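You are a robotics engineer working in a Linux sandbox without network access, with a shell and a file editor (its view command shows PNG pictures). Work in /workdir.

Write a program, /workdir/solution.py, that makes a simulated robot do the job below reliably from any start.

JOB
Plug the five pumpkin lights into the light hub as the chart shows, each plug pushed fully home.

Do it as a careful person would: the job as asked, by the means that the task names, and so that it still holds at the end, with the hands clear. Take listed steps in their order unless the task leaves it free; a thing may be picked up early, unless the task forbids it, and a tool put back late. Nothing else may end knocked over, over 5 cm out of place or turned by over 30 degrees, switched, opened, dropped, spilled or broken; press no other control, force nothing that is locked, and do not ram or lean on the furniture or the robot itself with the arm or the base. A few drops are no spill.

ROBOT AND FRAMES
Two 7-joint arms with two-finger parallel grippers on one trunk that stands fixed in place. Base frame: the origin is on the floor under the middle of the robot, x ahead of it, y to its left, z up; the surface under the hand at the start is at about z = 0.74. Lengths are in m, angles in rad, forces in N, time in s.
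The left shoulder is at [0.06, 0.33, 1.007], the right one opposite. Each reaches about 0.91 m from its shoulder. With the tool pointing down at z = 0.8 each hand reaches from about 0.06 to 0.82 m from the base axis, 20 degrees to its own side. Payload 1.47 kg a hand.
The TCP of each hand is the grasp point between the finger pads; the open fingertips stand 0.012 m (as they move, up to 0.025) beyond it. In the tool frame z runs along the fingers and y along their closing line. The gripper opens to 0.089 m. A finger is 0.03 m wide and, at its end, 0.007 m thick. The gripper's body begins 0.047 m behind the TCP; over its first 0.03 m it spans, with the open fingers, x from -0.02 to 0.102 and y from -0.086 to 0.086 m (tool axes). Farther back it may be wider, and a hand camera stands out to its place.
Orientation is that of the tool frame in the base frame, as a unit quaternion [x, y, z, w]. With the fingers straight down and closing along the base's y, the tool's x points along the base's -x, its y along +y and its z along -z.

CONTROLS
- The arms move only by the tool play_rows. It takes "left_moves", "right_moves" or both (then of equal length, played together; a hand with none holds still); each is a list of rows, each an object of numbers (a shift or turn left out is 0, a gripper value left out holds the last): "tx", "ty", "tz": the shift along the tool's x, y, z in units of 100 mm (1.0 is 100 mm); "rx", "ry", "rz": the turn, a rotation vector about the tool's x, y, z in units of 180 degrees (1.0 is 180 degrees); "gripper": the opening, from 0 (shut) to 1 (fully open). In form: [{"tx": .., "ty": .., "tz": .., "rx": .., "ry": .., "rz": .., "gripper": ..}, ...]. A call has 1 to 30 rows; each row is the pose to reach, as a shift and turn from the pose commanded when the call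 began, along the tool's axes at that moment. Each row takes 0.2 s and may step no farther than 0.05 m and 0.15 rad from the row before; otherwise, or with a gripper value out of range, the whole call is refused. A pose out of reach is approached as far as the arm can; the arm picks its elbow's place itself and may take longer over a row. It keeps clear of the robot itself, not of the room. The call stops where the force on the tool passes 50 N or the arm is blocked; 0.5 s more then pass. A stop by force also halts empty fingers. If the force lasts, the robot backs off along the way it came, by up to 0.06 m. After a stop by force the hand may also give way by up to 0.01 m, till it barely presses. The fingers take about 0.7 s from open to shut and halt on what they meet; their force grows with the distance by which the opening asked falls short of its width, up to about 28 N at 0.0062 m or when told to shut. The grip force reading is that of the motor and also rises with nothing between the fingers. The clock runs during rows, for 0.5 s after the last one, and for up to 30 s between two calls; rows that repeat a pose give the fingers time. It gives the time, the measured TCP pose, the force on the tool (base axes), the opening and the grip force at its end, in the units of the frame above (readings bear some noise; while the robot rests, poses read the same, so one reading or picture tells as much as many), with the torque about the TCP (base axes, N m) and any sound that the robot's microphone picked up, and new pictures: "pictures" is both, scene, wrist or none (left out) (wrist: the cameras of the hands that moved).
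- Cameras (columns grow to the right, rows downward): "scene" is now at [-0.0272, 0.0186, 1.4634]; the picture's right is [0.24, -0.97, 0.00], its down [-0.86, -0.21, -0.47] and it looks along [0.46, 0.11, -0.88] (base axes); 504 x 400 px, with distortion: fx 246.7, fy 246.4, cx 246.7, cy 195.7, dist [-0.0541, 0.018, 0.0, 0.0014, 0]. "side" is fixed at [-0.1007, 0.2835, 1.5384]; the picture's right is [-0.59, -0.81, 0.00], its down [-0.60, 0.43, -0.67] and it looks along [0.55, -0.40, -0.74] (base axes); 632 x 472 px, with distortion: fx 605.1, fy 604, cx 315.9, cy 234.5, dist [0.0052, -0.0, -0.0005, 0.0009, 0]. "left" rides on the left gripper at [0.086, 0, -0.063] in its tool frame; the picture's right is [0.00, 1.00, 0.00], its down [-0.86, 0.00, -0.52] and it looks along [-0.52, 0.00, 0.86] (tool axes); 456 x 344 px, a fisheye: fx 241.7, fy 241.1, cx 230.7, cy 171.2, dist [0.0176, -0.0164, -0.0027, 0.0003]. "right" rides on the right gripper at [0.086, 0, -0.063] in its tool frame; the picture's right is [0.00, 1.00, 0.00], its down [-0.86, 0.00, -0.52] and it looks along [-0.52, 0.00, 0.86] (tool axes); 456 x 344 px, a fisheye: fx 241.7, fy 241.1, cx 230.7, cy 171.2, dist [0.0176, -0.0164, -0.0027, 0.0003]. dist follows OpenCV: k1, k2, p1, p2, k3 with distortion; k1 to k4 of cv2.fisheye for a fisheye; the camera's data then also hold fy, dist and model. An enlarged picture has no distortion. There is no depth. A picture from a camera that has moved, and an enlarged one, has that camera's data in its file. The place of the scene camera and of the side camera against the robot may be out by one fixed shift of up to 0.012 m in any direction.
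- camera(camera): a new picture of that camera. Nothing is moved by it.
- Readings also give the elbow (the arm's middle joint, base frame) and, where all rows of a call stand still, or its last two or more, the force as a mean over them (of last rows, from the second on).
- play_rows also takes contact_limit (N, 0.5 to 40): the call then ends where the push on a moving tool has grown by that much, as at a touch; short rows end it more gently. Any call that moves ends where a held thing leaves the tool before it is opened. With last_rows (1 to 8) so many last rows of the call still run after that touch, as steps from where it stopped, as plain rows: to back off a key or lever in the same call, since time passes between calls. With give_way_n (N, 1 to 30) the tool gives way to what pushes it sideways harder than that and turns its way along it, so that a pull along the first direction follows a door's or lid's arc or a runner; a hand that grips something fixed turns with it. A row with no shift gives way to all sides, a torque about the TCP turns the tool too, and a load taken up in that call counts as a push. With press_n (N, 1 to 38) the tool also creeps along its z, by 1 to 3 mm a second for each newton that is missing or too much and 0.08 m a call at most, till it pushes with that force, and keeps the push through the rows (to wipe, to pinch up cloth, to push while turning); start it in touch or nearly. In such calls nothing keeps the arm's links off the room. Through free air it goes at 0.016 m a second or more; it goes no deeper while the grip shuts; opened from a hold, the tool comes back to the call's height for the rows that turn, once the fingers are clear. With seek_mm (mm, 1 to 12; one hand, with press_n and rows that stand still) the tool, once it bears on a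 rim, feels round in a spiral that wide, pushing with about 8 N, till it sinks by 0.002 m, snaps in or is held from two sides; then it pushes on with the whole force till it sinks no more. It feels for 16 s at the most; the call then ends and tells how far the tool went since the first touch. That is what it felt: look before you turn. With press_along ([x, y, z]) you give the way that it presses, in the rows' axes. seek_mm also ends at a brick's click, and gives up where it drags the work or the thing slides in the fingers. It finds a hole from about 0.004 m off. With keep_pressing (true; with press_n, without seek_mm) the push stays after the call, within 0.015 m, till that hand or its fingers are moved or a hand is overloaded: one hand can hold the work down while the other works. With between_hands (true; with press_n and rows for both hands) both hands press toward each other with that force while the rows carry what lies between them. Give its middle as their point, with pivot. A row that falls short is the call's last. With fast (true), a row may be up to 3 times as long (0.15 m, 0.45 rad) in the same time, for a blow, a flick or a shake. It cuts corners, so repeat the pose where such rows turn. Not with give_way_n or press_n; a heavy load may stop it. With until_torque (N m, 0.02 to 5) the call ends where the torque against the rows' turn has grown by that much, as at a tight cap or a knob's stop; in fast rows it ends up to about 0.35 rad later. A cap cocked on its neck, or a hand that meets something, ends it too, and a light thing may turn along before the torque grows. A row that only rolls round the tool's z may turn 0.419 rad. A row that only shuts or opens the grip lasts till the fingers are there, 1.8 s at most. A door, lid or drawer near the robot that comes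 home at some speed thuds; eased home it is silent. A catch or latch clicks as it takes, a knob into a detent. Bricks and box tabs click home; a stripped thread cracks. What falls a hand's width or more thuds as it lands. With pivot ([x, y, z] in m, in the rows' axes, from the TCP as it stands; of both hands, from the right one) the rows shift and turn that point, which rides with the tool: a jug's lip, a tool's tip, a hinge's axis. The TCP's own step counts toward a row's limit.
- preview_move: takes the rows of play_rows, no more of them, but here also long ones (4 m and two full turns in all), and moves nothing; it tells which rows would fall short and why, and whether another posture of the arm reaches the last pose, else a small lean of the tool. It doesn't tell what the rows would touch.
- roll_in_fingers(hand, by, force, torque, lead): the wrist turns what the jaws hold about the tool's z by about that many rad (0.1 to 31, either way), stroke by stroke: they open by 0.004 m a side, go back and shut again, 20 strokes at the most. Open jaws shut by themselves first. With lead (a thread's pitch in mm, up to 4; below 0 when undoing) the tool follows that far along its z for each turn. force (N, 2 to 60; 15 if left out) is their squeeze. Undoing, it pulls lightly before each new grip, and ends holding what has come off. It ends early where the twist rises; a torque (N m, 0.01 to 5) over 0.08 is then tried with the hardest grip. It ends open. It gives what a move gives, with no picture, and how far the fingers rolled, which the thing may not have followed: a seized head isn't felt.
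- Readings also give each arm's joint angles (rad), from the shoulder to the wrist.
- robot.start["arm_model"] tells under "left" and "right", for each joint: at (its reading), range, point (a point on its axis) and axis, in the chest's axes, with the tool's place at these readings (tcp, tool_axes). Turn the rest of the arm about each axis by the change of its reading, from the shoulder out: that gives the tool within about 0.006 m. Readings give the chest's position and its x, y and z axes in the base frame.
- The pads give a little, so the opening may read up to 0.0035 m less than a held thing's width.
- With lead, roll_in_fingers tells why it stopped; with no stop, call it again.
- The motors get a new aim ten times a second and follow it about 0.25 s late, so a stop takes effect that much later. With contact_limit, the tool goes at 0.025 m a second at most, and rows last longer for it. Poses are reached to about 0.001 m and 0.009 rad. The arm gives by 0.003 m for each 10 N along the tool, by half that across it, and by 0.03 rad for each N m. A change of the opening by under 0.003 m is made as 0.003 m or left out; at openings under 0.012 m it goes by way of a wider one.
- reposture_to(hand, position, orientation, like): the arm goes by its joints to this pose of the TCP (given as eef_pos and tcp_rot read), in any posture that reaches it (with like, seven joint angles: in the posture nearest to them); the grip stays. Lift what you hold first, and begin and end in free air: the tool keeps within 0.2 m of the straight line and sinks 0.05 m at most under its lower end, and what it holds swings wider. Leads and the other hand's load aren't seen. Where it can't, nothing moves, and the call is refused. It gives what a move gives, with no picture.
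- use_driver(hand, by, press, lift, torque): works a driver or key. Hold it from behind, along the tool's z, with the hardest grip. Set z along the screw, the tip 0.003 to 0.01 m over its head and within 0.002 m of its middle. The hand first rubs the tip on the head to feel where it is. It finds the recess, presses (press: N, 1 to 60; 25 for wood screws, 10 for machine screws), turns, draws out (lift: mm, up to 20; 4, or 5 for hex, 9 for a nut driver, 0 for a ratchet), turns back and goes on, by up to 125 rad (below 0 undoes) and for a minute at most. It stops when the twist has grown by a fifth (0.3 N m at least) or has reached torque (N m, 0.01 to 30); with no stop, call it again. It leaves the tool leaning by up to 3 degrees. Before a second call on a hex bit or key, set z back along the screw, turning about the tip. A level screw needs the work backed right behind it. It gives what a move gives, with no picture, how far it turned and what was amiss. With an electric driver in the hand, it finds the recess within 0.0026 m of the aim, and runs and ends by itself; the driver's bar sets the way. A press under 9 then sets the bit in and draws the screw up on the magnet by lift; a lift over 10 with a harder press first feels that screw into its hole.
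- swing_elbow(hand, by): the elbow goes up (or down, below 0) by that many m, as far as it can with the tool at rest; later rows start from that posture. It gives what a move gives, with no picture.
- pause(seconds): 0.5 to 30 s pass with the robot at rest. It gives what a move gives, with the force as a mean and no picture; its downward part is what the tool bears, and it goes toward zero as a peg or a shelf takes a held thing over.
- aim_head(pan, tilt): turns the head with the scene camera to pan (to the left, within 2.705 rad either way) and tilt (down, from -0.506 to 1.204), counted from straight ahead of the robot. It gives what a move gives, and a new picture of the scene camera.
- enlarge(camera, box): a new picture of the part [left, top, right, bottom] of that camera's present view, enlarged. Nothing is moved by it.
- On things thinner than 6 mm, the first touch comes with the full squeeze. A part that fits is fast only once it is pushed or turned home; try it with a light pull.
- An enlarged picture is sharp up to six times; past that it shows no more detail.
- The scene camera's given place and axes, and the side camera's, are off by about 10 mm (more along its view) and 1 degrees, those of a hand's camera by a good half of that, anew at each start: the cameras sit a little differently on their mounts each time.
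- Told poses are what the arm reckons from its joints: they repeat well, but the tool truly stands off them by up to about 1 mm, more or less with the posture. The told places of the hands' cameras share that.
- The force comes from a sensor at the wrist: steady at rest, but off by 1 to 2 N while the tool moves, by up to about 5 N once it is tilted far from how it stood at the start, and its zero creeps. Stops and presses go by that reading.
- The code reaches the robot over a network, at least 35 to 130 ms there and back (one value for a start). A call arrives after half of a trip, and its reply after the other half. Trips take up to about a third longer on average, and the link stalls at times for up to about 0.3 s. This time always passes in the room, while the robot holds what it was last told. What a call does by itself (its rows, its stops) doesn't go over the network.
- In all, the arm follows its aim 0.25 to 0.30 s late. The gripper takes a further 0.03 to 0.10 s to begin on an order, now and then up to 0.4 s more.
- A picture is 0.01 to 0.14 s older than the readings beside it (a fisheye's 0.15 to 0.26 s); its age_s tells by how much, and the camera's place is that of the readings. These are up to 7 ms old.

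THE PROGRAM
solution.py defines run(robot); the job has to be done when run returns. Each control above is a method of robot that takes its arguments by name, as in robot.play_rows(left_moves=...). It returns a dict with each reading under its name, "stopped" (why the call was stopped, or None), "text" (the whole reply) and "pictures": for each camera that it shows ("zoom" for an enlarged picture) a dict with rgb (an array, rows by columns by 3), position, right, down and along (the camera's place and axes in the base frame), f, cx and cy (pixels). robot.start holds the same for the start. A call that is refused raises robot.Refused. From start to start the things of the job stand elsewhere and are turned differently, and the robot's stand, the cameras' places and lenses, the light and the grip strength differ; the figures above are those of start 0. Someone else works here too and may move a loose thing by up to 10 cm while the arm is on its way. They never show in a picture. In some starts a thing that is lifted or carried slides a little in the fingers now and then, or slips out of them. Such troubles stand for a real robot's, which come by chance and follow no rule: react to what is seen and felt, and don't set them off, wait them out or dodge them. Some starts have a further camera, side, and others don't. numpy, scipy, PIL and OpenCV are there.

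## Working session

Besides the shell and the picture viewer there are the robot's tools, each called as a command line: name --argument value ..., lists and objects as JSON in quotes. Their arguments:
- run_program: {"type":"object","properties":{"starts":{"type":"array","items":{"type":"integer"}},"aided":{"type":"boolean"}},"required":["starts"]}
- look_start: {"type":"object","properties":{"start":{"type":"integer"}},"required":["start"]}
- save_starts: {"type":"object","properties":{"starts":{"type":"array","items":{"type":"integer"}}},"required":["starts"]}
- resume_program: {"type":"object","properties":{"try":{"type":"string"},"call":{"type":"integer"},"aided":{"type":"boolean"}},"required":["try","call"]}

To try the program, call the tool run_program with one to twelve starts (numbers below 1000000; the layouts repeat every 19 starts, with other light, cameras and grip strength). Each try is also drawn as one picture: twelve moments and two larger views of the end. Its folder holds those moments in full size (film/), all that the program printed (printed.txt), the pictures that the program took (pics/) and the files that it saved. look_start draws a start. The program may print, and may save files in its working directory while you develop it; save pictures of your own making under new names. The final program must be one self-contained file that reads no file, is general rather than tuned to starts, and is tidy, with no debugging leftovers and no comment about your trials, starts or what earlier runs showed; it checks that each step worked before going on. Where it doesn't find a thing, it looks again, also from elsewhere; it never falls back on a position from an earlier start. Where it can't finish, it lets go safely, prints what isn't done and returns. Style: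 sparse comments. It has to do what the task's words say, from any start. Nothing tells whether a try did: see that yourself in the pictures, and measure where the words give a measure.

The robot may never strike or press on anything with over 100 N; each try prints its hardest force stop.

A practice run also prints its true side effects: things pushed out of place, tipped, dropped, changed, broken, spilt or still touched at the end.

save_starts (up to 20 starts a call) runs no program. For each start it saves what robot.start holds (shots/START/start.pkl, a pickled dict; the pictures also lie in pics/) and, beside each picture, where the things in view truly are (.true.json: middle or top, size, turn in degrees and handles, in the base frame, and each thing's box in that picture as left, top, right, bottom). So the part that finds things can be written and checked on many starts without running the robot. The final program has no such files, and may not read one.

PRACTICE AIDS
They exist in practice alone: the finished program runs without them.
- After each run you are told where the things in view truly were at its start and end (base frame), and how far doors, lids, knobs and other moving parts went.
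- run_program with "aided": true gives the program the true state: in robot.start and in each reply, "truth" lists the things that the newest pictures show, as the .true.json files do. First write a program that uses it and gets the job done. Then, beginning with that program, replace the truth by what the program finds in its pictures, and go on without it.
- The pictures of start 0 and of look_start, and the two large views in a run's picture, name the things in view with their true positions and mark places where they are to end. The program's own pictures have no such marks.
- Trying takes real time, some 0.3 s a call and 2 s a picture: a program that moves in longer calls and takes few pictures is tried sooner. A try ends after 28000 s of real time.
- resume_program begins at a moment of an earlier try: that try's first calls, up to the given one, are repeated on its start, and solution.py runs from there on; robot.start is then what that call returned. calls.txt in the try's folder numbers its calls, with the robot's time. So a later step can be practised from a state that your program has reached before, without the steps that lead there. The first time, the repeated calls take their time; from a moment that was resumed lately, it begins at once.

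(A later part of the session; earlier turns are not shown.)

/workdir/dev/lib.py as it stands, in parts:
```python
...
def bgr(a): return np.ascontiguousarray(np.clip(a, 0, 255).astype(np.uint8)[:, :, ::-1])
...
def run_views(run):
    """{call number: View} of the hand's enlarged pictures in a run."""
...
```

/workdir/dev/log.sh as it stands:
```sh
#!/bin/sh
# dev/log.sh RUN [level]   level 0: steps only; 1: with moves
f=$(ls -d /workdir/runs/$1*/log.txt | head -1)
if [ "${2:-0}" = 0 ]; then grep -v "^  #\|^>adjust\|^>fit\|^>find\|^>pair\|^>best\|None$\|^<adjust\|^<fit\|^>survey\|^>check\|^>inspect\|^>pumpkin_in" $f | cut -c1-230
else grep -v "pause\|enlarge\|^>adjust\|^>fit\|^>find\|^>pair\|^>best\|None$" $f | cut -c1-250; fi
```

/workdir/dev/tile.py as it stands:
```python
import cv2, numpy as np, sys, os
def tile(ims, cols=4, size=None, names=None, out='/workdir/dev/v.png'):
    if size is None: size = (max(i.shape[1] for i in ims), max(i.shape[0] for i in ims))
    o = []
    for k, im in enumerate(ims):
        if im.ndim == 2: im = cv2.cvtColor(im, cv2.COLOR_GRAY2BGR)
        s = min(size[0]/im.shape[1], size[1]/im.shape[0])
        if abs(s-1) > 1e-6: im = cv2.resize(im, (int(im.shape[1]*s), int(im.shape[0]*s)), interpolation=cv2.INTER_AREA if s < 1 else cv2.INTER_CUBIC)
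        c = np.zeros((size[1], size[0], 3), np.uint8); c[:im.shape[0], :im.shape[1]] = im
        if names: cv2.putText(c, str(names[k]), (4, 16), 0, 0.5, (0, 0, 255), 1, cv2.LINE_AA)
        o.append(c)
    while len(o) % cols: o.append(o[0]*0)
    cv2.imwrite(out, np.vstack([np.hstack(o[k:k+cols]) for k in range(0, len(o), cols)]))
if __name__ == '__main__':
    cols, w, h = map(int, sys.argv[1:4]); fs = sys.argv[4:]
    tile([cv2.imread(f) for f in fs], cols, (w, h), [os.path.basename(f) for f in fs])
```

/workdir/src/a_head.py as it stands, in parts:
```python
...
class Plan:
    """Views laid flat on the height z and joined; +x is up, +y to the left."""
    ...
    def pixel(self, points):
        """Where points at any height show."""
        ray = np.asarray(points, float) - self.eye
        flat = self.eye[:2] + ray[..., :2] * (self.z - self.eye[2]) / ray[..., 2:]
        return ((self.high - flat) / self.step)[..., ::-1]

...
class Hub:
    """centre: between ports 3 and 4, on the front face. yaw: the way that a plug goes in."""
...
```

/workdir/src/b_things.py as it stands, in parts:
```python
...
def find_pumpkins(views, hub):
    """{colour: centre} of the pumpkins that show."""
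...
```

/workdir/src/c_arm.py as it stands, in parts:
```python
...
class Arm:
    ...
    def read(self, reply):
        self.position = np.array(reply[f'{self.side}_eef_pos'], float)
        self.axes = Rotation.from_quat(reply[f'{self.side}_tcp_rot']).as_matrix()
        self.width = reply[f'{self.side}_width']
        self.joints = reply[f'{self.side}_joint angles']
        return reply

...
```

```bash
cd /workdir; dev/log.sh 013_start6 1 | sed -n '/plug_in blue/,/plug_in yellow/p' | grep -v "fit_plug\|^    "; grep -h "heard" runs/013_start*/log.txt | wc -l; grep -h "seek_mm\|contact_limit': 28\|contact_limit': 9" runs/013_start*/log.txt | cut -c1-220
```

```text
>plug_in blue
>pick blue
  #131 t198.1 r n10  [452.5, -182.6, 844.7] [28.0, -0.1, -0.3] F[0.2, 0.2, 0.0] w0.0216 g0.0 j[2.1, -0.2, -1.7, -3.0] 
  #134 t203.3 r n17 {'contact_limit': 5} [453.5, -180.3, 769.4] [28.5, -0.2, 0.2] F[0.4, 0.5, -0.7] w0.0216 g0.1 j[2.4, -0.5, -2.0, -2.7] 
  #135 t204.5 r n2  [453.4, -180.4, 769.3] [28.5, -0.2, 0.2] F[0.5, 0.4, -0.7] w0.0153 g28.0 j[2.4, -0.5, -2.0, -2.7] 
<pick 0.1s ([-4.2, -0.0, 22.1], np.float64(0.2))
  #136 t209.1 r n20  [578.1, -50.2, 799.3] [-0.2, -0.2, -0.2] F[0.3, 0.2, -0.8] w0.0147 g27.9 j[2.9, -0.8, -2.2, -2.2] 
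>check_grip
<check_grip 0.1s ([-4.9, 0.8, 21.7], np.float64(-0.3))
  #139 t211.5 r n3  [583.0, -51.4, 798.9] [-0.5, 0.5, -0.1] F[0.3, 0.1, -0.5] w0.0147 g27.9 j[2.9, -0.9, -2.2, -2.2] 
  #140 t213.5 r n18 {'contact_limit': 9} [588.3, -51.5, 800.0] [-0.5, 0.5, -0.1] F[-1.0, -0.6, 1.2] w0.0147 g27.7 j[2.9, -0.9, -2.2, -2.2] row 7 (right hand): TOUCH
  #141 t230.2 r n15 {'press_n': 9, 'press_along': [-1.0, 0.0, -0.01], 'seek_mm': 4} [594.0, -51.5, 802.1] [-1.1, 5.1, 0.6] F[0.4, 0.4, -0.1] w0.0147 g27.7 j[2.9, -1.0, -2.2, -2.2] row 15 (right hand): it sank and bears again, or is held from two side
  #142 t233.1 r n25 {'contact_limit': 28} [594.9, -51.4, 802.4] [-1.1, 6.0, 0.4] F[-3.1, -1.1, 1.2] w0.0153 g27.3 j[2.9, -1.0, -2.2, -2.2] row 12 (right hand): TOUCH
  #143 t234.5 r n2  [594.9, -51.4, 802.4] [-1.1, 6.0, 0.5] F[0.4, 0.1, -0.4] w0.0207 g0.1 j[2.9, -1.0, -2.2, -2.2] 
  #144 t236.1 r n5  [594.9, -51.5, 831.8] [-1.1, 5.4, 0.5] F[0.4, -0.1, -0.7] w0.0207 g0.1 j[2.9, -0.9, -2.1, -2.2] 
>inspect_ports
  #145 t237.1 r n2  [595.1, -51.7, 864.8] [-1.1, 5.3, 0.5] F[0.7, 0.5, -0.3] w0.0207 g0.1 j[2.9, -0.9, -2.1, -2.3] 
  #146 t238.8 r n3  [563.8, -50.5, 899.4] [-0.5, -7.1, 0.1] F[0.4, 0.2, -0.2] w0.0888 g0.0 j[2.7, -0.7, -2.0, -2.1] 
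<inspect_ports 0.3s {'white': (-2.2, [0.601, -0.016, 0.778]), 'orange': (-1.9, [0.601, -0.124, 0.778]), 'green': (-2.1, [0.601, -0.088, 0.778]), 'blue': (2.2, [0.596, -0.052, 0.78])}
>survey
  #149 t241.2 r n2  [563.9, -50.5, 899.4] [-0.5, -7.1, 0.3] F[0.3, 0.3, 0.0] w0.0888 g0.0 j[2.7, -0.7, -2.0, -2.1] 
  #150 t243.4 r n8  [424.6, -66.5, 1125.5] [-0.2, 0.2, -0.1] F[0.5, 0.1, -0.4] w0.0888 g0.0 j[2.1, -0.4, -1.2, -2.2] 
  #151 reposture_to {'hand': 'right', 'position': [0.4246, -0.0665, 1.1255], 'or
<find_plugs 0.3s [0.84]
<survey 0.9s 
>push_home blue
  #158 t252.5 r n9  [568.2, -50.2, 863.7] [-0.3, 0.2, -0.0] F[1.3, 0.0, -0.3] w0.0165 g0.1 j[0.6, 0.5, -0.1, -2.7] 
  #159 t256.1 r n15 {'contact_limit': 6} [568.7, -50.3, 796.5] [-0.3, 0.1, -0.0] F[0.9, -0.1, -0.7] w0.0165 g0.1 j[0.6, 0.6, -0.1, -2.7] 
  #160 t257.3 r n2  [568.6, -50.3, 796.6] [-0.2, 0.1, -0.0] F[0.6, -0.1, -0.4] w0.0153 g28.2 j[0.6, 0.6, -0.1, -2.7] 
  #161 t263.7 r n29 {'contact_limit': 40} [578.2, -49.5, 785.0] [-0.4, 2.9, -0.5] F[-31.6, -3.6, 0.0] w0.0153 g28.2 j[0.6, 0.7, -0.1, -2.7] 
  #162 t264.7 r n2  [575.7, -51.1, 790.8] [-0.3, 0.8, -0.0] F[-2.4, 1.2, -1.9] w0.0147 g27.9 j[0.6, 0.6, -0.1, -2.7] 
  #163 t265.9 r n2  [578.6, -51.0, 795.8] [-0.3, -0.2, 0.0] F[0.4, 0.4, -0.2] w0.0201 g0.1 j[0.6, 0.6, -0.1, -2.7] 
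  #164 t267.5 r n5  [578.7, -51.2, 825.9] [-0.3, -0.2, 0.0] F[0.4, 0.6, -0.4] w0.0201 g0.1 j[0.6, 0.6, -0.1, -2.7] 
>inspect_ports
  #165 t268.7 r n2  [579.2, -51.2, 865.0] [-0.5, -0.2, 0.0] F[0.6, 0.3, -0.7] w0.0201 g0.1 j[0.6, 0.5, -0.1, -2.7] 
  #166 t270.2 r n2  [563.6, -50.5, 898.8] [-0.4, -6.9, 0.1] F[0.8, 0.3, -0.4] w0.0888 g0.0 j[0.6, 0.3, -0.1, -2.6] 
<inspect_ports 0.3s {'white': (-0.0, [0.601, -0.016, 0.778]), 'orange': (0.1, [0.601, -0.124, 0.778]), 'green': (0.1, [0.601, -0.088, 0.778]), 'blue': (6.3, [0.596, -0.052, 0.777])}
>survey
  #169 t272.6 r n2  [563.6, -50.5, 898.9] [-0.4, -6.8, 0.3] F[0.5, 0.0, -0.8] w0.0888 g0.1 j[0.6, 0.3, -0.1, -2.6] 
  #170 t274.9 r n8  [424.1, -66.7, 1125.2] [-0.5, 0.1, -0.3] F[0.8, 0.7, -0.5] w0.0888 g0.1 j[0.7, -0.1, -0.0, -2.5] 
<find_plugs 0.3s [0.83]
<survey 1.0s 
>push_home blue
  #177 t281.7 r n9  [564.7, -49.4, 864.5] [-0.5, 0.1, 0.2] F[1.1, 0.3, -1.0] w0.0156 g0.1 j[0.6, 0.5, -0.1, -2.7] 
  #178 t285.3 r n15 {'contact_limit': 6} [563.9, -50.8, 795.5] [-0.5, 0.1, 0.2] F[0.4, 0.6, -0.5] w0.0156 g0.1 j[0.6, 0.6, -0.1, -2.7] 
  #179 t286.5 r n2  [564.0, -50.7, 795.5] [-0.3, 0.1, 0.2] F[0.9, 0.8, -0.4] w0.0081 g27.9 j[0.6, 0.6, -0.1, -2.7] 
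  #180 t292.4 r n29 {'contact_limit': 40} [566.2, -49.1, 788.4] [-0.4, 2.6, -0.7] F[-3.0, -0.3, 2.0] w0.0081 g27.7 j[0.6, 0.6, -0.1, -2.7] row 26 (right hand): TOUCH
  #181 t294.0 r n2  [565.5, -49.0, 788.2] [-0.4, 2.6, -0.7] F[-2.6, 1.1, 1.0] w0.0132 g0.1 j[0.6, 0.6, -0.1, -2.7] 
  #182 t295.6 r n5  [567.2, -48.9, 817.5] [-0.4, 2.5, -0.7] F[0.3, 0.3, -0.7] w0.0135 g0.1 j[0.6, 0.6, -0.1, -2.7] 
>inspect_ports
  #183 t296.8 r n3  [567.5, -49.1, 864.5] [-0.4, 2.5, -0.7] F[0.5, 0.4, -0.3] w0.0135 g0.0 j[0.6, 0.5, -0.1, -2.7] 
  #184 t298.0 r n3  [563.8, -50.4, 899.9] [-0.4, -6.8, 0.3] F[0.3, 1.0, -0.4] w0.0888 g0.0 j[0.6, 0.3, -0.1, -2.6] 
<inspect_ports 0.3s {'white': (0.2, [0.601, -0.016, 0.778]), 'orange': (0.1, [0.601, -0.124, 0.778]), 'green': (0.1, [0.601, -0.088, 0.778])}
>survey
  #187 t300.4 r n2  [563.8, -50.4, 899.6] [-0.4, -6.8, 0.3] F[0.1, 1.0, -0.5] w0.0888 g0.0 j[0.6, 0.3, -0.1, -2.6] 
  #188 t302.6 r n8  [423.0, -66.5, 1125.3] [-0.5, -0.1, -0.1] F[0.2, 0.5, -0.5] w0.0888 g0.1 j[0.6, -0.1, -0.0, -2.5] 
<find_plugs 0.3s [0.83]
  #195 t307.8 r n2  [423.3, -66.4, 1125.0] [-0.5, -0.0, -0.1] F[0.9, 0.3, -0.5] w0.0888 g0.1 j[0.6, -0.1, -0.0, -2.5] 
  #196 t309.4 r n4  [484.6, 22.3, 1124.3] [-0.5, -0.0, -0.1] F[0.4, 0.4, -0.8] w0.0888 g0.0 j[0.7, 0.3, 0.0, -2.4] 
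<find_plugs 0.4s [0.82]
  #203 t314.8 r n2  [484.5, 22.0, 1124.1] [-0.5, -0.0, -0.1] F[0.4, 0.1, -0.5] w0.0888 g0.1 j[0.7, 0.3, 0.0, -2.4] 
  #204 t316.6 r n6  [484.2, -158.1, 1125.5] [-0.5, 0.0, 0.0] F[0.5, 0.8, -0.6] w0.0888 g0.1 j[0.5, -0.1, -0.1, -2.7] 
<find_plugs 0.3s [0.86]
<survey 2.9s 
>pumpkin_in_the_way
>plug_in yellow
38
  #64 t84.6 l n18 {'contact_limit': 9} [491.8, 83.2, 799.6] [-0.2, 0.5, 0.1] F[-0.6, -0.1, -0.1] w0.0147 g27.6 j[0.7, 0.3, -0.2, -2.7] row 14 (left hand): TOUCH
  #65 t88.9 l n26 {'contact_limit': 28} [495.9, 83.0, 799.0] [-0.5, 0.8, 0.2] F[-2.8, -0.2, 0.2] w0.0154 g27.9 j[0.7, 0.4, -0.2, -2.7] heard: snap row 19 (left hand): TOUCH
  #89 t121.0 l n18 {'contact_limit': 9} [491.0, 119.0, 800.3] [-0.1, 0.2, 0.1] F[-0.5, 0.7, -0.2] w0.0147 g28.2 j[0.6, 0.3, -0.2, -2.8] row 12 (left hand): TOUCH
  #90 t125.6 l n26 {'contact_limit': 28} [496.9, 119.0, 799.5] [-0.3, 0.8, 0.2] F[-2.7, 0.2, 0.6] w0.0154 g28.0 j[0.6, 0.3, -0.2, -2.8] heard: snap row 20 (left hand): TOUCH
  #114 t157.1 l n18 {'contact_limit': 9} [491.1, -24.7, 800.2] [-0.2, 0.6, 0.1] F[-0.1, 0.1, 0.0] w0.0147 g27.8 j[0.7, 0.5, -0.1, -2.5] row 14 (left hand): TOUCH
  #115 t161.7 l n26 {'contact_limit': 28} [496.3, -24.9, 799.9] [-0.5, 1.3, 0.3] F[-2.6, 1.7, 0.6] w0.0154 g27.4 j[0.7, 0.5, -0.1, -2.5] heard: snap row 21 (left hand): TOUCH
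  #139 t194.5 l n18 {'contact_limit': 9} [490.3, 11.0, 799.8] [-0.3, 0.5, 0.3] F[-0.5, 0.3, -0.1] w0.0154 g28.1 j[0.7, 0.4, -0.1, -2.6] row 13 (left hand): TOUCH
  #140 t199.3 l n26 {'contact_limit': 28} [496.4, 10.9, 799.2] [-0.3, 1.0, 0.2] F[-2.5, 1.0, 0.3] w0.0154 g28.1 j[0.7, 0.5, -0.1, -2.6] heard: snap row 22 (left hand): TOUCH
  #164 t231.6 l n18 {'contact_limit': 9} [490.8, 47.3, 801.0] [-0.3, 0.6, -0.0] F[-0.8, 0.2, -0.4] w0.0154 g27.6 j[0.7, 0.4, -0.1, -2.6] row 13 (left hand): TOUCH
  #165 t236.2 l n26 {'contact_limit': 28} [496.8, 47.2, 800.3] [-0.5, 1.0, 0.3] F[-3.4, 0.8, 1.5] w0.0154 g27.7 j[0.6, 0.4, -0.1, -2.6] heard: snap row 20 (left hand): TOUCH
  #80 t110.5 r n18 {'contact_limit': 9} [640.0, -15.5, 801.0] [-0.5, 0.7, -0.2] F[-0.6, 0.3, 0.3] w0.0149 g28.2 j[0.4, 0.8, 0.1, -2.6] row 11 (right hand): TOUCH
  #81 t114.9 r n26 {'contact_limit': 28} [647.1, -15.8, 800.9] [-0.0, 1.1, -0.1] F[-3.3, 0.4, 1.4] w0.0149 g27.9 j[0.4, 0.9, 0.1, -2.6] heard: snap row 19 (right hand): TOUCH
  #122 t173.0 r n18 {'contact_limit': 9} [639.1, 20.3, 801.7] [0.1, -2.6, -0.1] F[0.7, -0.1, 0.1] w0.0149 g28.0 j[0.4, 0.9, 0.2, -2.5] row 11 (right hand): TOUCH
  #123 t177.4 r n26 {'contact_limit': 28} [645.2, 20.1, 801.7] [0.1, -2.2, -0.1] F[-2.8, -0.8, 1.0] w0.0152 g28.0 j[0.4, 0.9, 0.2, -2.5] heard: snap row 19 (right hand): TOUCH
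  #163 t232.2 r n18 {'contact_limit': 9} [640.6, -123.8, 800.0] [-0.2, 0.5, -0.0] F[0.5, 0.7, -0.3] w0.0149 g27.4 j[0.2, 0.7, 0.2, -2.7] row 13 (right hand): TOUCH
  #164 t236.6 r n26 {'contact_limit': 28} [647.1, -124.0, 800.0] [-0.0, 0.9, -0.3] F[-4.4, -0.6, 2.9] w0.0149 g28.1 j[0.2, 0.7, 0.2, -2.7] heard: snap row 19 (right hand): TOUCH
  #188 t270.8 r n18 {'contact_limit': 9} [643.2, -88.0, 801.3] [-0.3, 0.1, 0.2] F[0.9, 0.3, -1.3] w0.0149 g27.4 j[0.2, 0.7, 0.2, -2.6] row 15 (right hand): TOUCH
  #189 t274.8 r n26 {'contact_limit': 28} [647.5, -87.7, 801.1] [-0.0, 0.6, -0.5] F[-3.4, -0.5, 0.9] w0.0149 g27.9 j[0.2, 0.8, 0.2, -2.6] heard: snap row 17 (right hand): TOUCH
  #213 t307.3 r n18 {'contact_limit': 9} [640.7, -51.8, 800.1] [-0.1, 0.2, -0.2] F[1.0, 1.0, -0.4] w0.0152 g27.7 j[0.3, 0.8, 0.2, -2.6] row 13 (right hand): TOUCH
  #214 t311.7 r n26 {'contact_limit': 28} [646.8, -51.8, 800.4] [0.1, 0.8, -0.6] F[-2.9, 0.4, 0.1] w0.0152 g28.0 j[0.3, 0.8, 0.2, -2.6] heard: snap row 19 (right hand): TOUCH
  #64 t88.0 r n18 {'contact_limit': 9} [543.5, -16.3, 800.3] [-0.1, 1.1, 0.2] F[-0.8, 0.7, 0.0] w0.0148 g28.3 j[0.6, 0.6, -0.0, -2.6] row 13 (right hand): TOUCH
  #65 t92.5 r n26 {'contact_limit': 28} [548.7, -16.0, 800.4] [-0.0, 1.6, -0.3] F[-3.0, 0.6, 1.0] w0.0148 g28.3 j[0.6, 0.6, -0.0, -2.6] heard: snap row 19 (right hand): TOUCH
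  #105 t148.3 r n18 {'contact_limit': 9} [544.0, 19.8, 800.6] [-0.0, 0.5, -0.3] F[0.2, 0.4, -0.3] w0.0148 g28.5 j[0.6, 0.6, -0.0, -2.5] row 14 (right hand): TOUCH
  #106 t152.7 r n26 {'contact_limit': 28} [548.5, 19.8, 799.8] [0.1, 0.7, -0.5] F[-0.9, -0.8, -0.6] w0.0151 g28.3 j[0.6, 0.6, -0.0, -2.5] heard: snap row 19 (right hand): TOUCH
  #146 t208.5 r n18 {'contact_limit': 9} [543.1, -124.1, 800.6] [-0.1, 0.8, -0.2] F[0.3, 0.4, -0.4] w0.0148 g27.7 j[0.3, 0.4, 0.1, -2.7] row 14 (right hand): TOUCH
  #147 t212.9 r n26 {'contact_limit': 28} [548.5, -124.1, 800.0] [0.1, 1.4, -0.2] F[-2.8, -0.8, 1.2] w0.0148 g28.1 j[0.3, 0.4, 0.1, -2.7] heard: snap row 19 (right hand): TOUCH
  #171 t245.5 r n18 {'contact_limit': 9} [542.1, -52.1, 800.4] [-0.1, -0.1, 0.1] F[-0.1, 0.7, 0.1] w0.0151 g28.3 j[0.4, 0.5, 0.1, -2.6] row 14 (right hand): TOUCH
  #172 t250.0 r n26 {'contact_limit': 28} [548.3, -52.2, 799.8] [0.1, 0.3, 0.0] F[-2.8, -0.5, 0.5] w0.0151 g27.3 j[0.4, 0.5, 0.1, -2.6] heard: snap row 20 (right hand): TOUCH
  #212 t305.5 r n18 {'contact_limit': 9} [544.9, -88.2, 800.0] [0.0, -0.5, -0.1] F[1.7, 1.4, -2.0] w0.0148 g28.0 j[0.4, 0.5, 0.1, -2.6] row 16 (right hand): TOUCH
  #213 t309.8 r n26 {'contact_limit': 28} [548.3, -88.1, 799.1] [0.2, 0.5, -0.2] F[-1.9, 0.8, -1.1] w0.0151 g27.4 j[0.4, 0.5, 0.1, -2.6] heard: snap row 19 (right hand): TOUCH
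  #66 t88.3 l n18 {'contact_limit': 9} [639.2, 134.8, 799.5] [0.6, 0.9, 0.2] F[-0.1, 0.0, -0.3] w0.0148 g27.7 j[0.2, 0.7, 0.2, -2.7] row 13 (left hand): TOUCH
  #67 t92.5 l n26 {'contact_limit': 28} [645.0, 134.9, 799.6] [0.4, 1.6, 0.5] F[-3.0, 0.6, 0.7] w0.0148 g28.0 j[0.2, 0.7, 0.2, -2.7] heard: snap row 18 (left hand): TOUCH
  #91 t124.3 l n18 {'contact_limit': 9} [640.3, 171.0, 799.6] [0.3, 0.5, 0.1] F[-0.7, -0.3, -0.3] w0.0148 g28.0 j[0.1, 0.7, 0.2, -2.8] row 12 (left hand): TOUCH
  #92 t128.5 l n26 {'contact_limit': 28} [646.0, 171.2, 799.4] [0.1, 1.3, 0.3] F[-3.3, 0.0, 0.7] w0.0148 g27.4 j[0.1, 0.7, 0.2, -2.8] heard: snap row 18 (left hand): TOUCH
  #116 t159.4 l n18 {'contact_limit': 9} [640.7, 27.0, 799.6] [0.5, 0.8, 0.3] F[0.0, -0.4, -0.3] w0.0148 g27.5 j[0.3, 0.9, 0.3, -2.5] row 12 (left hand): TOUCH
  #117 t163.6 l n26 {'contact_limit': 28} [646.1, 26.9, 799.4] [0.1, 1.1, 0.5] F[-3.6, 0.9, 2.4] w0.0148 g28.3 j[0.3, 0.9, 0.3, -2.5] heard: snap row 18 (left hand): TOUCH
  #141 t196.8 l n18 {'contact_limit': 9} [640.2, 63.0, 800.3] [0.3, 2.2, -0.1] F[-0.2, 0.0, -0.5] w0.0152 g27.9 j[0.3, 0.8, 0.2, -2.6] row 12 (left hand): TOUCH
  #142 t200.9 l n26 {'contact_limit': 28} [646.5, 63.3, 800.1] [0.5, 2.9, -0.1] F[-3.9, 1.6, 1.9] w0.0148 g28.1 j[0.3, 0.8, 0.2, -2.6] heard: snap row 18 (left hand): TOUCH
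  #166 t235.4 l n18 {'contact_limit': 9} [640.5, 98.8, 799.9] [0.5, 1.4, 0.5] F[0.5, -0.4, -0.4] w0.0148 g27.6 j[0.2, 0.8, 0.3, -2.6] row 12 (left hand): TOUCH
  #167 t239.6 l n26 {'contact_limit': 28} [646.3, 98.9, 800.0] [0.2, 1.8, 0.5] F[-3.0, 0.5, 0.9] w0.0148 g27.9 j[0.2, 0.8, 0.3, -2.6] heard: snap row 18 (left hand): TOUCH
  #64 t77.8 l n18 {'contact_limit': 9} [642.3, 84.1, 799.5] [0.1, 0.8, -0.3] F[-0.3, -0.3, -0.7] w0.0148 g28.1 j[0.2, 0.8, 0.2, -2.7] row 13 (left hand): TOUCH
  #65 t81.9 l n26 {'contact_limit': 28} [647.9, 83.7, 799.6] [0.0, 1.7, 0.2] F[-4.0, 1.6, 2.0] w0.0148 g28.4 j[0.2, 0.8, 0.2, -2.7] heard: snap row 18 (left hand): TOUCH
  #105 t137.9 l n18 {'contact_limit': 9} [642.0, 119.7, 799.7] [0.0, 0.9, 0.0] F[0.4, 0.4, 0.2] w0.0148 g27.8 j[0.1, 0.7, 0.3, -2.7] row 13 (left hand): TOUCH
  #106 t142.1 l n26 {'contact_limit': 28} [647.4, 119.8, 799.6] [-0.1, 1.5, -0.0] F[-2.9, 1.1, 0.9] w0.0148 g27.8 j[0.1, 0.7, 0.3, -2.7] heard: snap row 18 (left hand): TOUCH
  #130 t174.1 l n18 {'contact_limit': 9} [641.4, -24.3, 800.8] [0.3, -3.3, -0.1] F[2.8, -1.0, -1.7] w0.0148 g28.0 j[0.4, 0.9, 0.3, -2.4] row 14 (left hand): TOUCH
  #131 t178.0 l n26 {'contact_limit': 28} [645.9, -24.2, 801.0] [0.2, -2.5, 0.2] F[-2.8, 1.0, 0.7] w0.0148 g27.7 j[0.4, 0.9, 0.3, -2.4] heard: snap row 17 (left hand): TOUCH
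  #156 t212.2 l n18 {'contact_limit': 9} [640.2, 11.8, 799.7] [0.3, 0.1, 0.1] F[0.0, 0.3, -0.1] w0.0148 g27.6 j[0.5, 0.8, -0.0, -2.6] row 11 (left hand): TOUCH
  #157 t229.4 l n15 {'press_n': 9, 'press_along': [-1.0, -0.0, -0.0], 'seek_mm': 4} [644.8, 11.6, 801.6] [-1.3, 4.6, 2.0] F[-11.5, 8.0, -2.5] w0.0148 g27.8 j[0.5, 1.0, 0.0, -2.7]  the left tool went since the first touch
  #158 t232.9 l n26 {'contact_limit': 28} [647.8, 11.3, 801.5] [-0.9, 5.4, 2.5] F[-5.2, 1.8, 2.2] w0.0152 g28.1 j[0.5, 1.0, 0.0, -2.7] row 14 (left hand): TOUCH
  #182 t266.2 l n18 {'contact_limit': 9} [641.1, 47.5, 799.6] [0.5, -0.0, 0.3] F[-0.4, 0.2, 0.3] w0.0148 g27.6 j[0.4, 0.8, 0.1, -2.6] row 12 (left hand): TOUCH
  #183 t270.4 l n26 {'contact_limit': 28} [646.8, 47.8, 799.3] [0.2, 0.7, 0.5] F[-3.5, 0.3, 0.9] w0.0148 g28.2 j[0.4, 0.8, 0.1, -2.7] heard: snap row 18 (left hand): TOUCH
  #48 t63.7 r n18 {'contact_limit': 9} [589.7, -15.1, 799.4] [-0.6, 0.0, 0.0] F[-0.6, -0.1, -0.5] w0.0153 g27.9 j[0.5, 0.7, -0.0, -2.6] row 10 (right hand): TOUCH
  #49 t80.7 r n15 {'press_n': 9, 'press_along': [-1.0, 0.0, 0.0], 'seek_mm': 4} [592.2, -16.9, 799.1] [0.5, -0.1, 2.4] F[-8.4, 6.2, 6.2] w0.0147 g28.0 j[0.5, 0.7, 0.0, -2.6]  the right tool went since the first touch: [0
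  #50 t85.2 r n25 {'contact_limit': 28} [597.8, -16.4, 798.9] [0.3, 1.8, 2.1] F[-4.0, -1.3, 1.6] w0.0153 g27.8 j[0.5, 0.7, 0.1, -2.6] heard: snap row 20 (right hand): TOUCH
  #90 t140.2 r n18 {'contact_limit': 9} [593.2, -123.6, 799.7] [-0.2, 1.3, 0.2] F[2.2, 1.1, -1.6] w0.0147 g27.8 j[0.4, 0.6, 0.0, -2.8] row 15 (right hand): TOUCH
  #91 t144.1 r n25 {'contact_limit': 28} [596.5, -123.4, 799.9] [0.1, 1.7, -0.1] F[-3.1, 0.0, 0.7] w0.0147 g27.4 j[0.4, 0.6, 0.0, -2.8] heard: snap row 16 (right hand): TOUCH
  #115 t176.7 r n18 {'contact_limit': 9} [590.7, -86.9, 799.8] [-0.5, 0.9, -0.5] F[0.2, 0.2, -1.0] w0.0147 g27.8 j[0.4, 0.6, 0.1, -2.7] row 12 (right hand): TOUCH
  #116 t180.9 r n25 {'contact_limit': 28} [596.2, -87.3, 799.7] [-0.1, 1.1, -0.5] F[-2.9, -0.7, -0.2] w0.0147 g27.8 j[0.4, 0.6, 0.1, -2.7] heard: snap row 18 (right hand): TOUCH
  #140 t213.5 r n18 {'contact_limit': 9} [588.3, -51.5, 800.0] [-0.5, 0.5, -0.1] F[-1.0, -0.6, 1.2] w0.0147 g27.7 j[2.9, -0.9, -2.2, -2.2] row 7 (right hand): TOUCH
  #141 t230.2 r n15 {'press_n': 9, 'press_along': [-1.0, 0.0, -0.01], 'seek_mm': 4} [594.0, -51.5, 802.1] [-1.1, 5.1, 0.6] F[0.4, 0.4, -0.1] w0.0147 g27.7 j[2.9, -1.0, -2.2, -2.2] row 15 (right hand): it sank and bears a
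  #142 t233.1 r n25 {'contact_limit': 28} [594.9, -51.4, 802.4] [-1.1, 6.0, 0.4] F[-3.1, -1.1, 1.2] w0.0153 g27.3 j[2.9, -1.0, -2.2, -2.2] row 12 (right hand): TOUCH
  #220 t339.6 r n18 {'contact_limit': 9} [589.9, 21.0, 800.3] [-0.6, 1.3, -0.2] F[-0.6, 0.5, -0.6] w0.0147 g27.7 j[0.6, 0.8, -0.1, -2.6] row 10 (right hand): TOUCH
  #221 t355.7 r n15 {'press_n': 9, 'press_along': [-1.0, 0.0, -0.02], 'seek_mm': 4} [595.2, 19.7, 801.8] [0.7, 4.8, 1.1] F[-0.9, 0.4, -0.6] w0.0147 g28.4 j[0.6, 0.8, 0.0, -2.6] row 15 (right hand): it sank and bears agai
  #222 t359.1 r n25 {'contact_limit': 28} [596.6, 20.0, 802.1] [0.6, 5.4, 0.8] F[-3.2, -0.5, -0.1] w0.0153 g28.5 j[0.6, 0.8, 0.0, -2.6] heard: snap row 14 (right hand): TOUCH
  #48 t64.5 r n18 {'contact_limit': 9} [634.6, 70.0, 802.4] [-0.1, -10.6, 0.0] F[-0.6, 0.0, 0.0] w0.0148 g27.5 j[0.6, 0.9, 0.0, -2.4] row 12 (right hand): TOUCH
  #49 t69.0 r n26 {'contact_limit': 28} [641.4, 70.0, 802.2] [-0.1, -10.3, 0.1] F[-2.8, -0.9, 0.7] w0.0148 g27.9 j[0.6, 0.9, 0.1, -2.4] heard: snap row 20 (right hand): TOUCH
  #89 t123.6 r n18 {'contact_limit': 9} [639.6, -74.0, 799.9] [0.3, 1.0, -0.2] F[-0.1, 0.2, 0.2] w0.0153 g27.6 j[0.3, 0.8, 0.1, -2.7] row 12 (right hand): TOUCH
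  #90 t128.2 r n26 {'contact_limit': 28} [646.5, -73.5, 799.7] [0.2, 1.6, -0.6] F[-3.9, -0.9, 2.4] w0.0153 g27.5 j[0.3, 0.8, 0.1, -2.7] heard: snap row 20 (right hand): TOUCH
  #114 t161.8 r n18 {'contact_limit': 9} [640.0, -38.0, 799.8] [-0.3, 1.8, 0.1] F[-0.3, -0.2, -0.2] w0.0148 g27.5 j[0.3, 0.8, 0.2, -2.6] row 11 (right hand): TOUCH
  #115 t166.2 r n26 {'contact_limit': 28} [647.0, -37.7, 800.2] [-0.1, 2.4, -0.5] F[-1.8, -1.1, 0.8] w0.0148 g27.6 j[0.3, 0.9, 0.2, -2.6] heard: snap row 19 (right hand): TOUCH
  #139 t197.5 r n18 {'contact_limit': 9} [636.5, 34.0, 800.8] [-0.5, -4.9, 0.0] F[-0.6, -0.5, -0.4] w0.0153 g27.2 j[0.4, 0.9, 0.2, -2.4] row 11 (right hand): TOUCH
  #140 t201.9 r n26 {'contact_limit': 28} [643.5, 34.2, 801.2] [-0.2, -4.4, -0.2] F[-3.3, -1.3, 0.4] w0.0148 g28.3 j[0.4, 0.9, 0.2, -2.4] heard: snap row 19 (right hand): TOUCH
  #164 t235.9 r n18 {'contact_limit': 9} [641.7, -2.1, 799.5] [0.0, -0.3, -0.1] F[-0.2, 0.1, 0.2] w0.0148 g27.8 j[0.3, 0.9, 0.3, -2.5] row 14 (right hand): TOUCH
  #165 t239.9 r n26 {'contact_limit': 28} [646.4, -1.9, 799.4] [-0.0, 0.3, -0.1] F[-3.1, -1.0, 1.1] w0.0148 g27.8 j[0.3, 0.9, 0.3, -2.5] heard: snap row 17 (right hand): TOUCH
  #62 t86.7 l n18 {'contact_limit': 9} [492.3, 83.8, 800.5] [-0.1, 0.9, 0.6] F[0.3, -0.1, 0.4] w0.0148 g28.0 j[0.6, 0.3, -0.1, -2.7] row 13 (left hand): TOUCH
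  #63 t91.3 l n26 {'contact_limit': 28} [497.8, 83.4, 800.3] [-0.2, 1.5, 0.6] F[-2.2, 1.0, 0.5] w0.0151 g27.7 j[0.6, 0.4, -0.1, -2.7] heard: snap row 20 (left hand): TOUCH
  #119 t170.4 l n18 {'contact_limit': 9} [490.0, 11.7, 801.6] [-0.5, 1.4, 0.2] F[-0.5, 0.3, 0.7] w0.0151 g27.6 j[0.7, 0.4, -0.1, -2.6] row 13 (left hand): TOUCH
  #120 t175.2 l n26 {'contact_limit': 28} [497.0, 11.7, 801.6] [-0.3, 2.1, -0.0] F[-3.0, 1.9, 1.4] w0.0151 g28.0 j[0.7, 0.5, -0.0, -2.6] heard: snap row 21 (left hand): TOUCH
  #144 t208.5 l n18 {'contact_limit': 9} [491.9, 47.7, 801.2] [-0.3, 0.3, 0.3] F[1.1, 0.3, -0.4] w0.0148 g27.6 j[0.6, 0.4, 0.0, -2.6] row 12 (left hand): TOUCH
  #145 t213.3 l n26 {'contact_limit': 28} [497.8, 47.4, 800.9] [-0.3, 1.1, 0.7] F[-2.4, 1.9, 1.9] w0.0151 g27.6 j[0.5, 0.4, 0.0, -2.6] heard: snap row 21 (left hand): TOUCH
  #169 t247.2 l n18 {'contact_limit': 9} [491.1, 119.8, 800.7] [-0.1, 1.6, 0.1] F[-1.2, 0.4, 0.6] w0.0148 g27.7 j[0.4, 0.3, 0.0, -2.7] row 11 (left hand): TOUCH
  #170 t251.8 l n26 {'contact_limit': 28} [498.0, 119.5, 800.8] [-0.2, 1.8, 0.3] F[-4.5, 0.9, 3.7] w0.0151 g27.9 j[0.4, 0.3, 0.0, -2.7] heard: snap row 20 (left hand): TOUCH
  #194 t283.2 l n18 {'contact_limit': 9} [487.4, -24.3, 800.3] [-0.1, 0.6, -0.1] F[0.4, 2.3, 0.9] w0.0148 g28.0 j[0.6, 0.5, 0.1, -2.4] row 6 (left hand): TOUCH
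  #195 t291.3 l n15 {'press_n': 9, 'press_along': [-1.0, -0.0, -0.01], 'seek_mm': 4} [496.3, -24.2, 800.9] [-0.1, 2.1, -0.3] F[0.1, 0.6, 0.8] w0.0148 g28.0 j[0.6, 0.5, 0.1, -2.4] heard: snap row 15 (left hand): it sank a
  #196 t295.1 l n26 {'contact_limit': 28} [497.6, -24.1, 800.7] [-0.3, 2.7, -0.0] F[-3.8, 2.1, 3.0] w0.0151 g27.7 j[0.6, 0.5, 0.1, -2.4] row 16 (left hand): TOUCH
```

```bash
cd /workdir; cat > dev/t7.py <<'E'
from lib import *
V=run_views(sys.argv[1]); ns=sorted(V); print(ns)
import re
l=[x for x in open(glob.glob(f'/workdir/runs/{sys.argv[1]}*/log.txt')[0]) if x.startswith('<adjust')][-1]
m=re.search(r'hub (\[.*?\]) (\S+)',l); hub=Hub(np.array(eval(m[1]))/1000,np.radians(float(m[2])))
ims=[]
for k in (6,9,12):
    views=[V[n] for n in ns[k:k+3]]
    plan=Plan(views,hub.table+0.005,hub.centre-[0.38,0.56,0],hub.centre+[0.12,0.56,0],0.0012)
    im=bgr(plan.rgb)
    for c,p in find_pumpkins(views,hub).items(): cv2.circle(im,tuple(plan.pixel(p).astype(int).tolist()),4,(0,0,255),-1)
    ims.append(im)
tile(ims,1)
E
python3 dev/t7.py 013_start7; for s in 0 1 2 3 4 6 8 9; do echo $s $(grep -h "contact_limit': 5" runs/013_start$s/log.txt | sed 's/.* j\[/[/'); done
```

```text
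[11, 14, 17, 20, 23, 26, 31, 33, 35, 39, 41, 43, 47, 49, 51]
0 [0.8, 0.2, -0.2, -2.7] [0.8, 0.3, -0.2, -2.7] [0.9, 0.4, -0.0, -2.4] [0.7, 0.4, -0.1, -2.5] [0.7, 0.2, -0.2, -2.6] [0.8, 0.6, 0.0, -2.3]
1 [0.3, 0.7, 0.4, -2.4] [0.5, 0.7, 0.2, -2.7] [0.4, 0.7, 0.1, -2.6] [-0.0, 0.4, 0.4, -2.9] [0.3, 0.6, 0.1, -2.5] [0.2, 0.5, 0.2, -2.4] [0.2, 0.7, 0.2, -2.5] [0.4, 0.7, 0.3, -2.8] [0.2, 0.5, 0.2, -2.7]
2 [1.2, 0.4, -0.4, -2.5] [0.6, 0.5, -0.1, -2.6] [0.5, 0.2, -0.1, -2.6] [0.5, 0.4, -0.1, -2.7] [0.5, 0.3, -0.1, -1.9] [0.4, 0.4, 0.1, -2.6] [0.3, 0.3, 0.1, -2.5] [0.6, 0.5, 0.2, -2.4] [0.6, 0.5, 0.2, -2.3]
3 [-0.2, 0.4, 0.5, -2.9] [0.2, 0.6, 0.2, -2.7] [0.3, 0.7, 0.3, -2.6] [0.2, 0.7, 0.2, -2.5] [0.0, 0.4, 0.2, -2.9] [0.4, 0.8, 0.3, -2.3]
4 [0.3, 0.7, 0.2, -2.7] [0.2, 0.6, 0.2, -2.7] [0.4, 0.8, 0.3, -2.3] [0.3, 0.7, 0.3, -2.3] [0.4, 0.6, -0.1, -2.7] [0.6, 0.9, 0.1, -2.3]
6 [0.6, 0.5, 0.0, -2.5] [0.4, 0.5, -0.0, -2.8] [0.5, 0.5, 0.0, -2.6] [0.6, 0.6, 0.1, -2.4] [2.4, -0.5, -2.0, -2.7] [0.5, 0.5, -0.1, -2.6]
8 [0.4, 0.5, 0.0, -2.6] [0.4, 0.6, 0.0, -2.3] [0.4, 0.6, 0.2, -2.5] [0.6, 0.8, 0.2, -1.7] [0.4, 0.8, 0.2, -2.4] [0.2, 0.6, 0.2, -2.3]
9 [0.7, 0.3, -0.1, -2.5] [0.7, 0.5, 0.0, -2.4] [0.7, 0.3, -0.0, -2.4] [0.7, 0.2, 0.0, -2.6] [0.8, 0.5, 0.1, -1.9] [0.7, 0.6, 0.1, -2.4] [0.6, 0.4, 0.1, -2.6]
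```

View /workdir/dev/v.png

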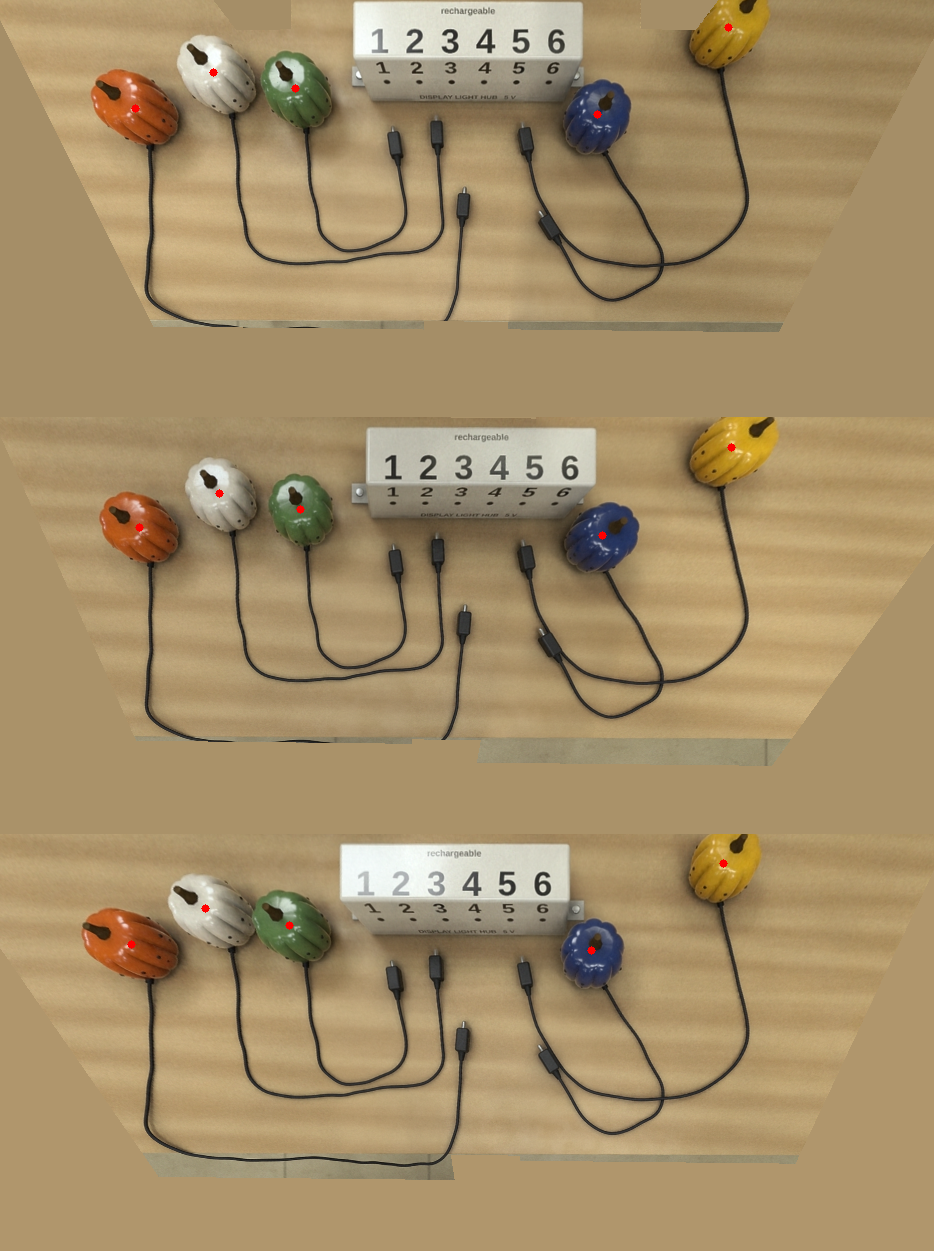

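```bash
cd /workdir; dev/log.sh 013_start9 1 | sed -n '/plug_in orange/,/inspect_ports/p' | cut -c1-200; dev/log.sh 013_start9 0 | grep "^>\|check_grip\|^!" | tr '\n' ' '; cat > dev/t8.py <<'E'
from lib import *
import re
ims=[];names=[]
for r in sys.argv[2:]:
    V=run_views(r); L=open(glob.glob(f'/workdir/runs/{r}*/log.txt')[0]).read().split('\n')
    for i,l in enumerate(L):
        if l.startswith('>'+sys.argv[1]):
            n=[int(x.split()[0][1:]) for x in L[i:i+8] if ' enlarge ' in x]
            if n: ims.append(bgr(V[n[0]].rgb)); names.append(f'{r} {n[0]}')
tile(ims,4,names=names)
E
python3 dev/t8.py check_grip 013_start9 013_start6
```

```text
>plug_in orange
>pick orange
  #185 t269.4 l n10  [428.7, -13.0, 845.6] [-11.7, -0.2, 0.3] F[-0.2, 0.3, 0.7] w0.0215 g0.0 j[0.6, 0.3, 0.2, -2.5] 
<fit_plug 0.0s [432.3, -14.6, 747.8] [-13.5, -0.0, 0.0] from [431.0, -15.0, 747.7] [-12.0, 0.0, 0.0] share 1.00
  #188 t274.7 l n17 {'contact_limit': 5} [427.7, -13.2, 769.6] [-13.7, 0.0, 0.3] F[-0.3, 0.2, 0.6] w0.0215 g0.0 j[0.6, 0.4, 0.1, -2.6] 
  #189 t275.9 l n2  [427.7, -13.1, 769.5] [-13.7, 0.0, 0.3] F[-0.3, 0.3, 0.7] w0.0151 g28.0 j[0.6, 0.4, 0.1, -2.6] 
<pick 0.1s ([-4.8, -0.0, 21.7], np.float64(-0.0))
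  #190 t278.8 l n11  [478.5, -22.6, 800.7] [-0.3, 0.2, -0.2] F[-0.4, 0.2, 0.6] w0.0148 g28.1 j[0.6, 0.5, 0.1, -2.4] 
>check_grip
<fit_plug 0.0s [483.7, -20.9, 778.7] [-0.3, -0.4, -0.2] from [483.2, -22.7, 779.0] [-0.3, 0.2, -0.2] share 1.00
<check_grip 0.1s ([-5.5, 2.0, 22.0], np.float64(-0.6))
  #193 t281.3 l n3  [483.2, -24.9, 799.6] [-0.3, 0.7, -0.2] F[-0.3, 0.0, 0.4] w0.0148 g27.8 j[0.6, 0.5, 0.1, -2.4] 
  #194 t283.2 l n18 {'contact_limit': 9} [487.4, -24.3, 800.3] [-0.1, 0.6, -0.1] F[0.4, 2.3, 0.9] w0.0148 g28.0 j[0.6, 0.5, 0.1, -2.4] row 6 (left hand): TOUCH
  #195 t291.3 l n15 {'press_n': 9, 'press_along': [-1.0, -0.0, -0.01], 'seek_mm': 4} [496.3, -24.2, 800.9] [-0.1, 2.1, -0.3] F[0.1, 0.6, 0.8] w0.0148 g28.0 j[0.6, 0.5, 0.1, -2.4] heard: snap row 15 (l
  #196 t295.1 l n26 {'contact_limit': 28} [497.6, -24.1, 800.7] [-0.3, 2.7, -0.0] F[-3.8, 2.1, 3.0] w0.0151 g27.7 j[0.6, 0.5, 0.1, -2.4] row 16 (left hand): TOUCH
  #197 t296.8 l n2  [497.6, -24.1, 800.7] [-0.3, 2.7, -0.1] F[-0.3, 0.2, 0.7] w0.02 g0.1 j[0.6, 0.5, 0.1, -2.4] 
  #198 t298.4 l n5  [498.2, -24.6, 830.5] [-0.3, 2.2, -0.1] F[-0.1, 0.2, 0.6] w0.02 g0.1 j[0.6, 0.5, 0.1, -2.4] 
>inspect_ports
>touch_table >shift_pumpkin green >plug_in white >pick white <check_grip 0.0s ([-4.6, 1.7, 21.7], np.float64(-0.7)) >relay yellow 0.0 >pick yellow 0.0 >relay orange 0.0 >pick orange 0.0 >plug_in green >pick green <check_grip 0.0s ([-5.7, 1.8, 22.7], np.float64(-0.9)) >plug_in blue >pick blue <check_grip 0.0s ([-4.3, 1.7, 22.5], np.float64(-0.4)) >plug_in yellow >pick yellow <check_grip 0.1s ([-4.8, 1.6, 22.0], np.float64(-1.0)) >plug_in orange >pick orange <check_grip 0.1s ([-5.5, 2.0, 22.0], np.float64(-0.6)) >finish 
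```

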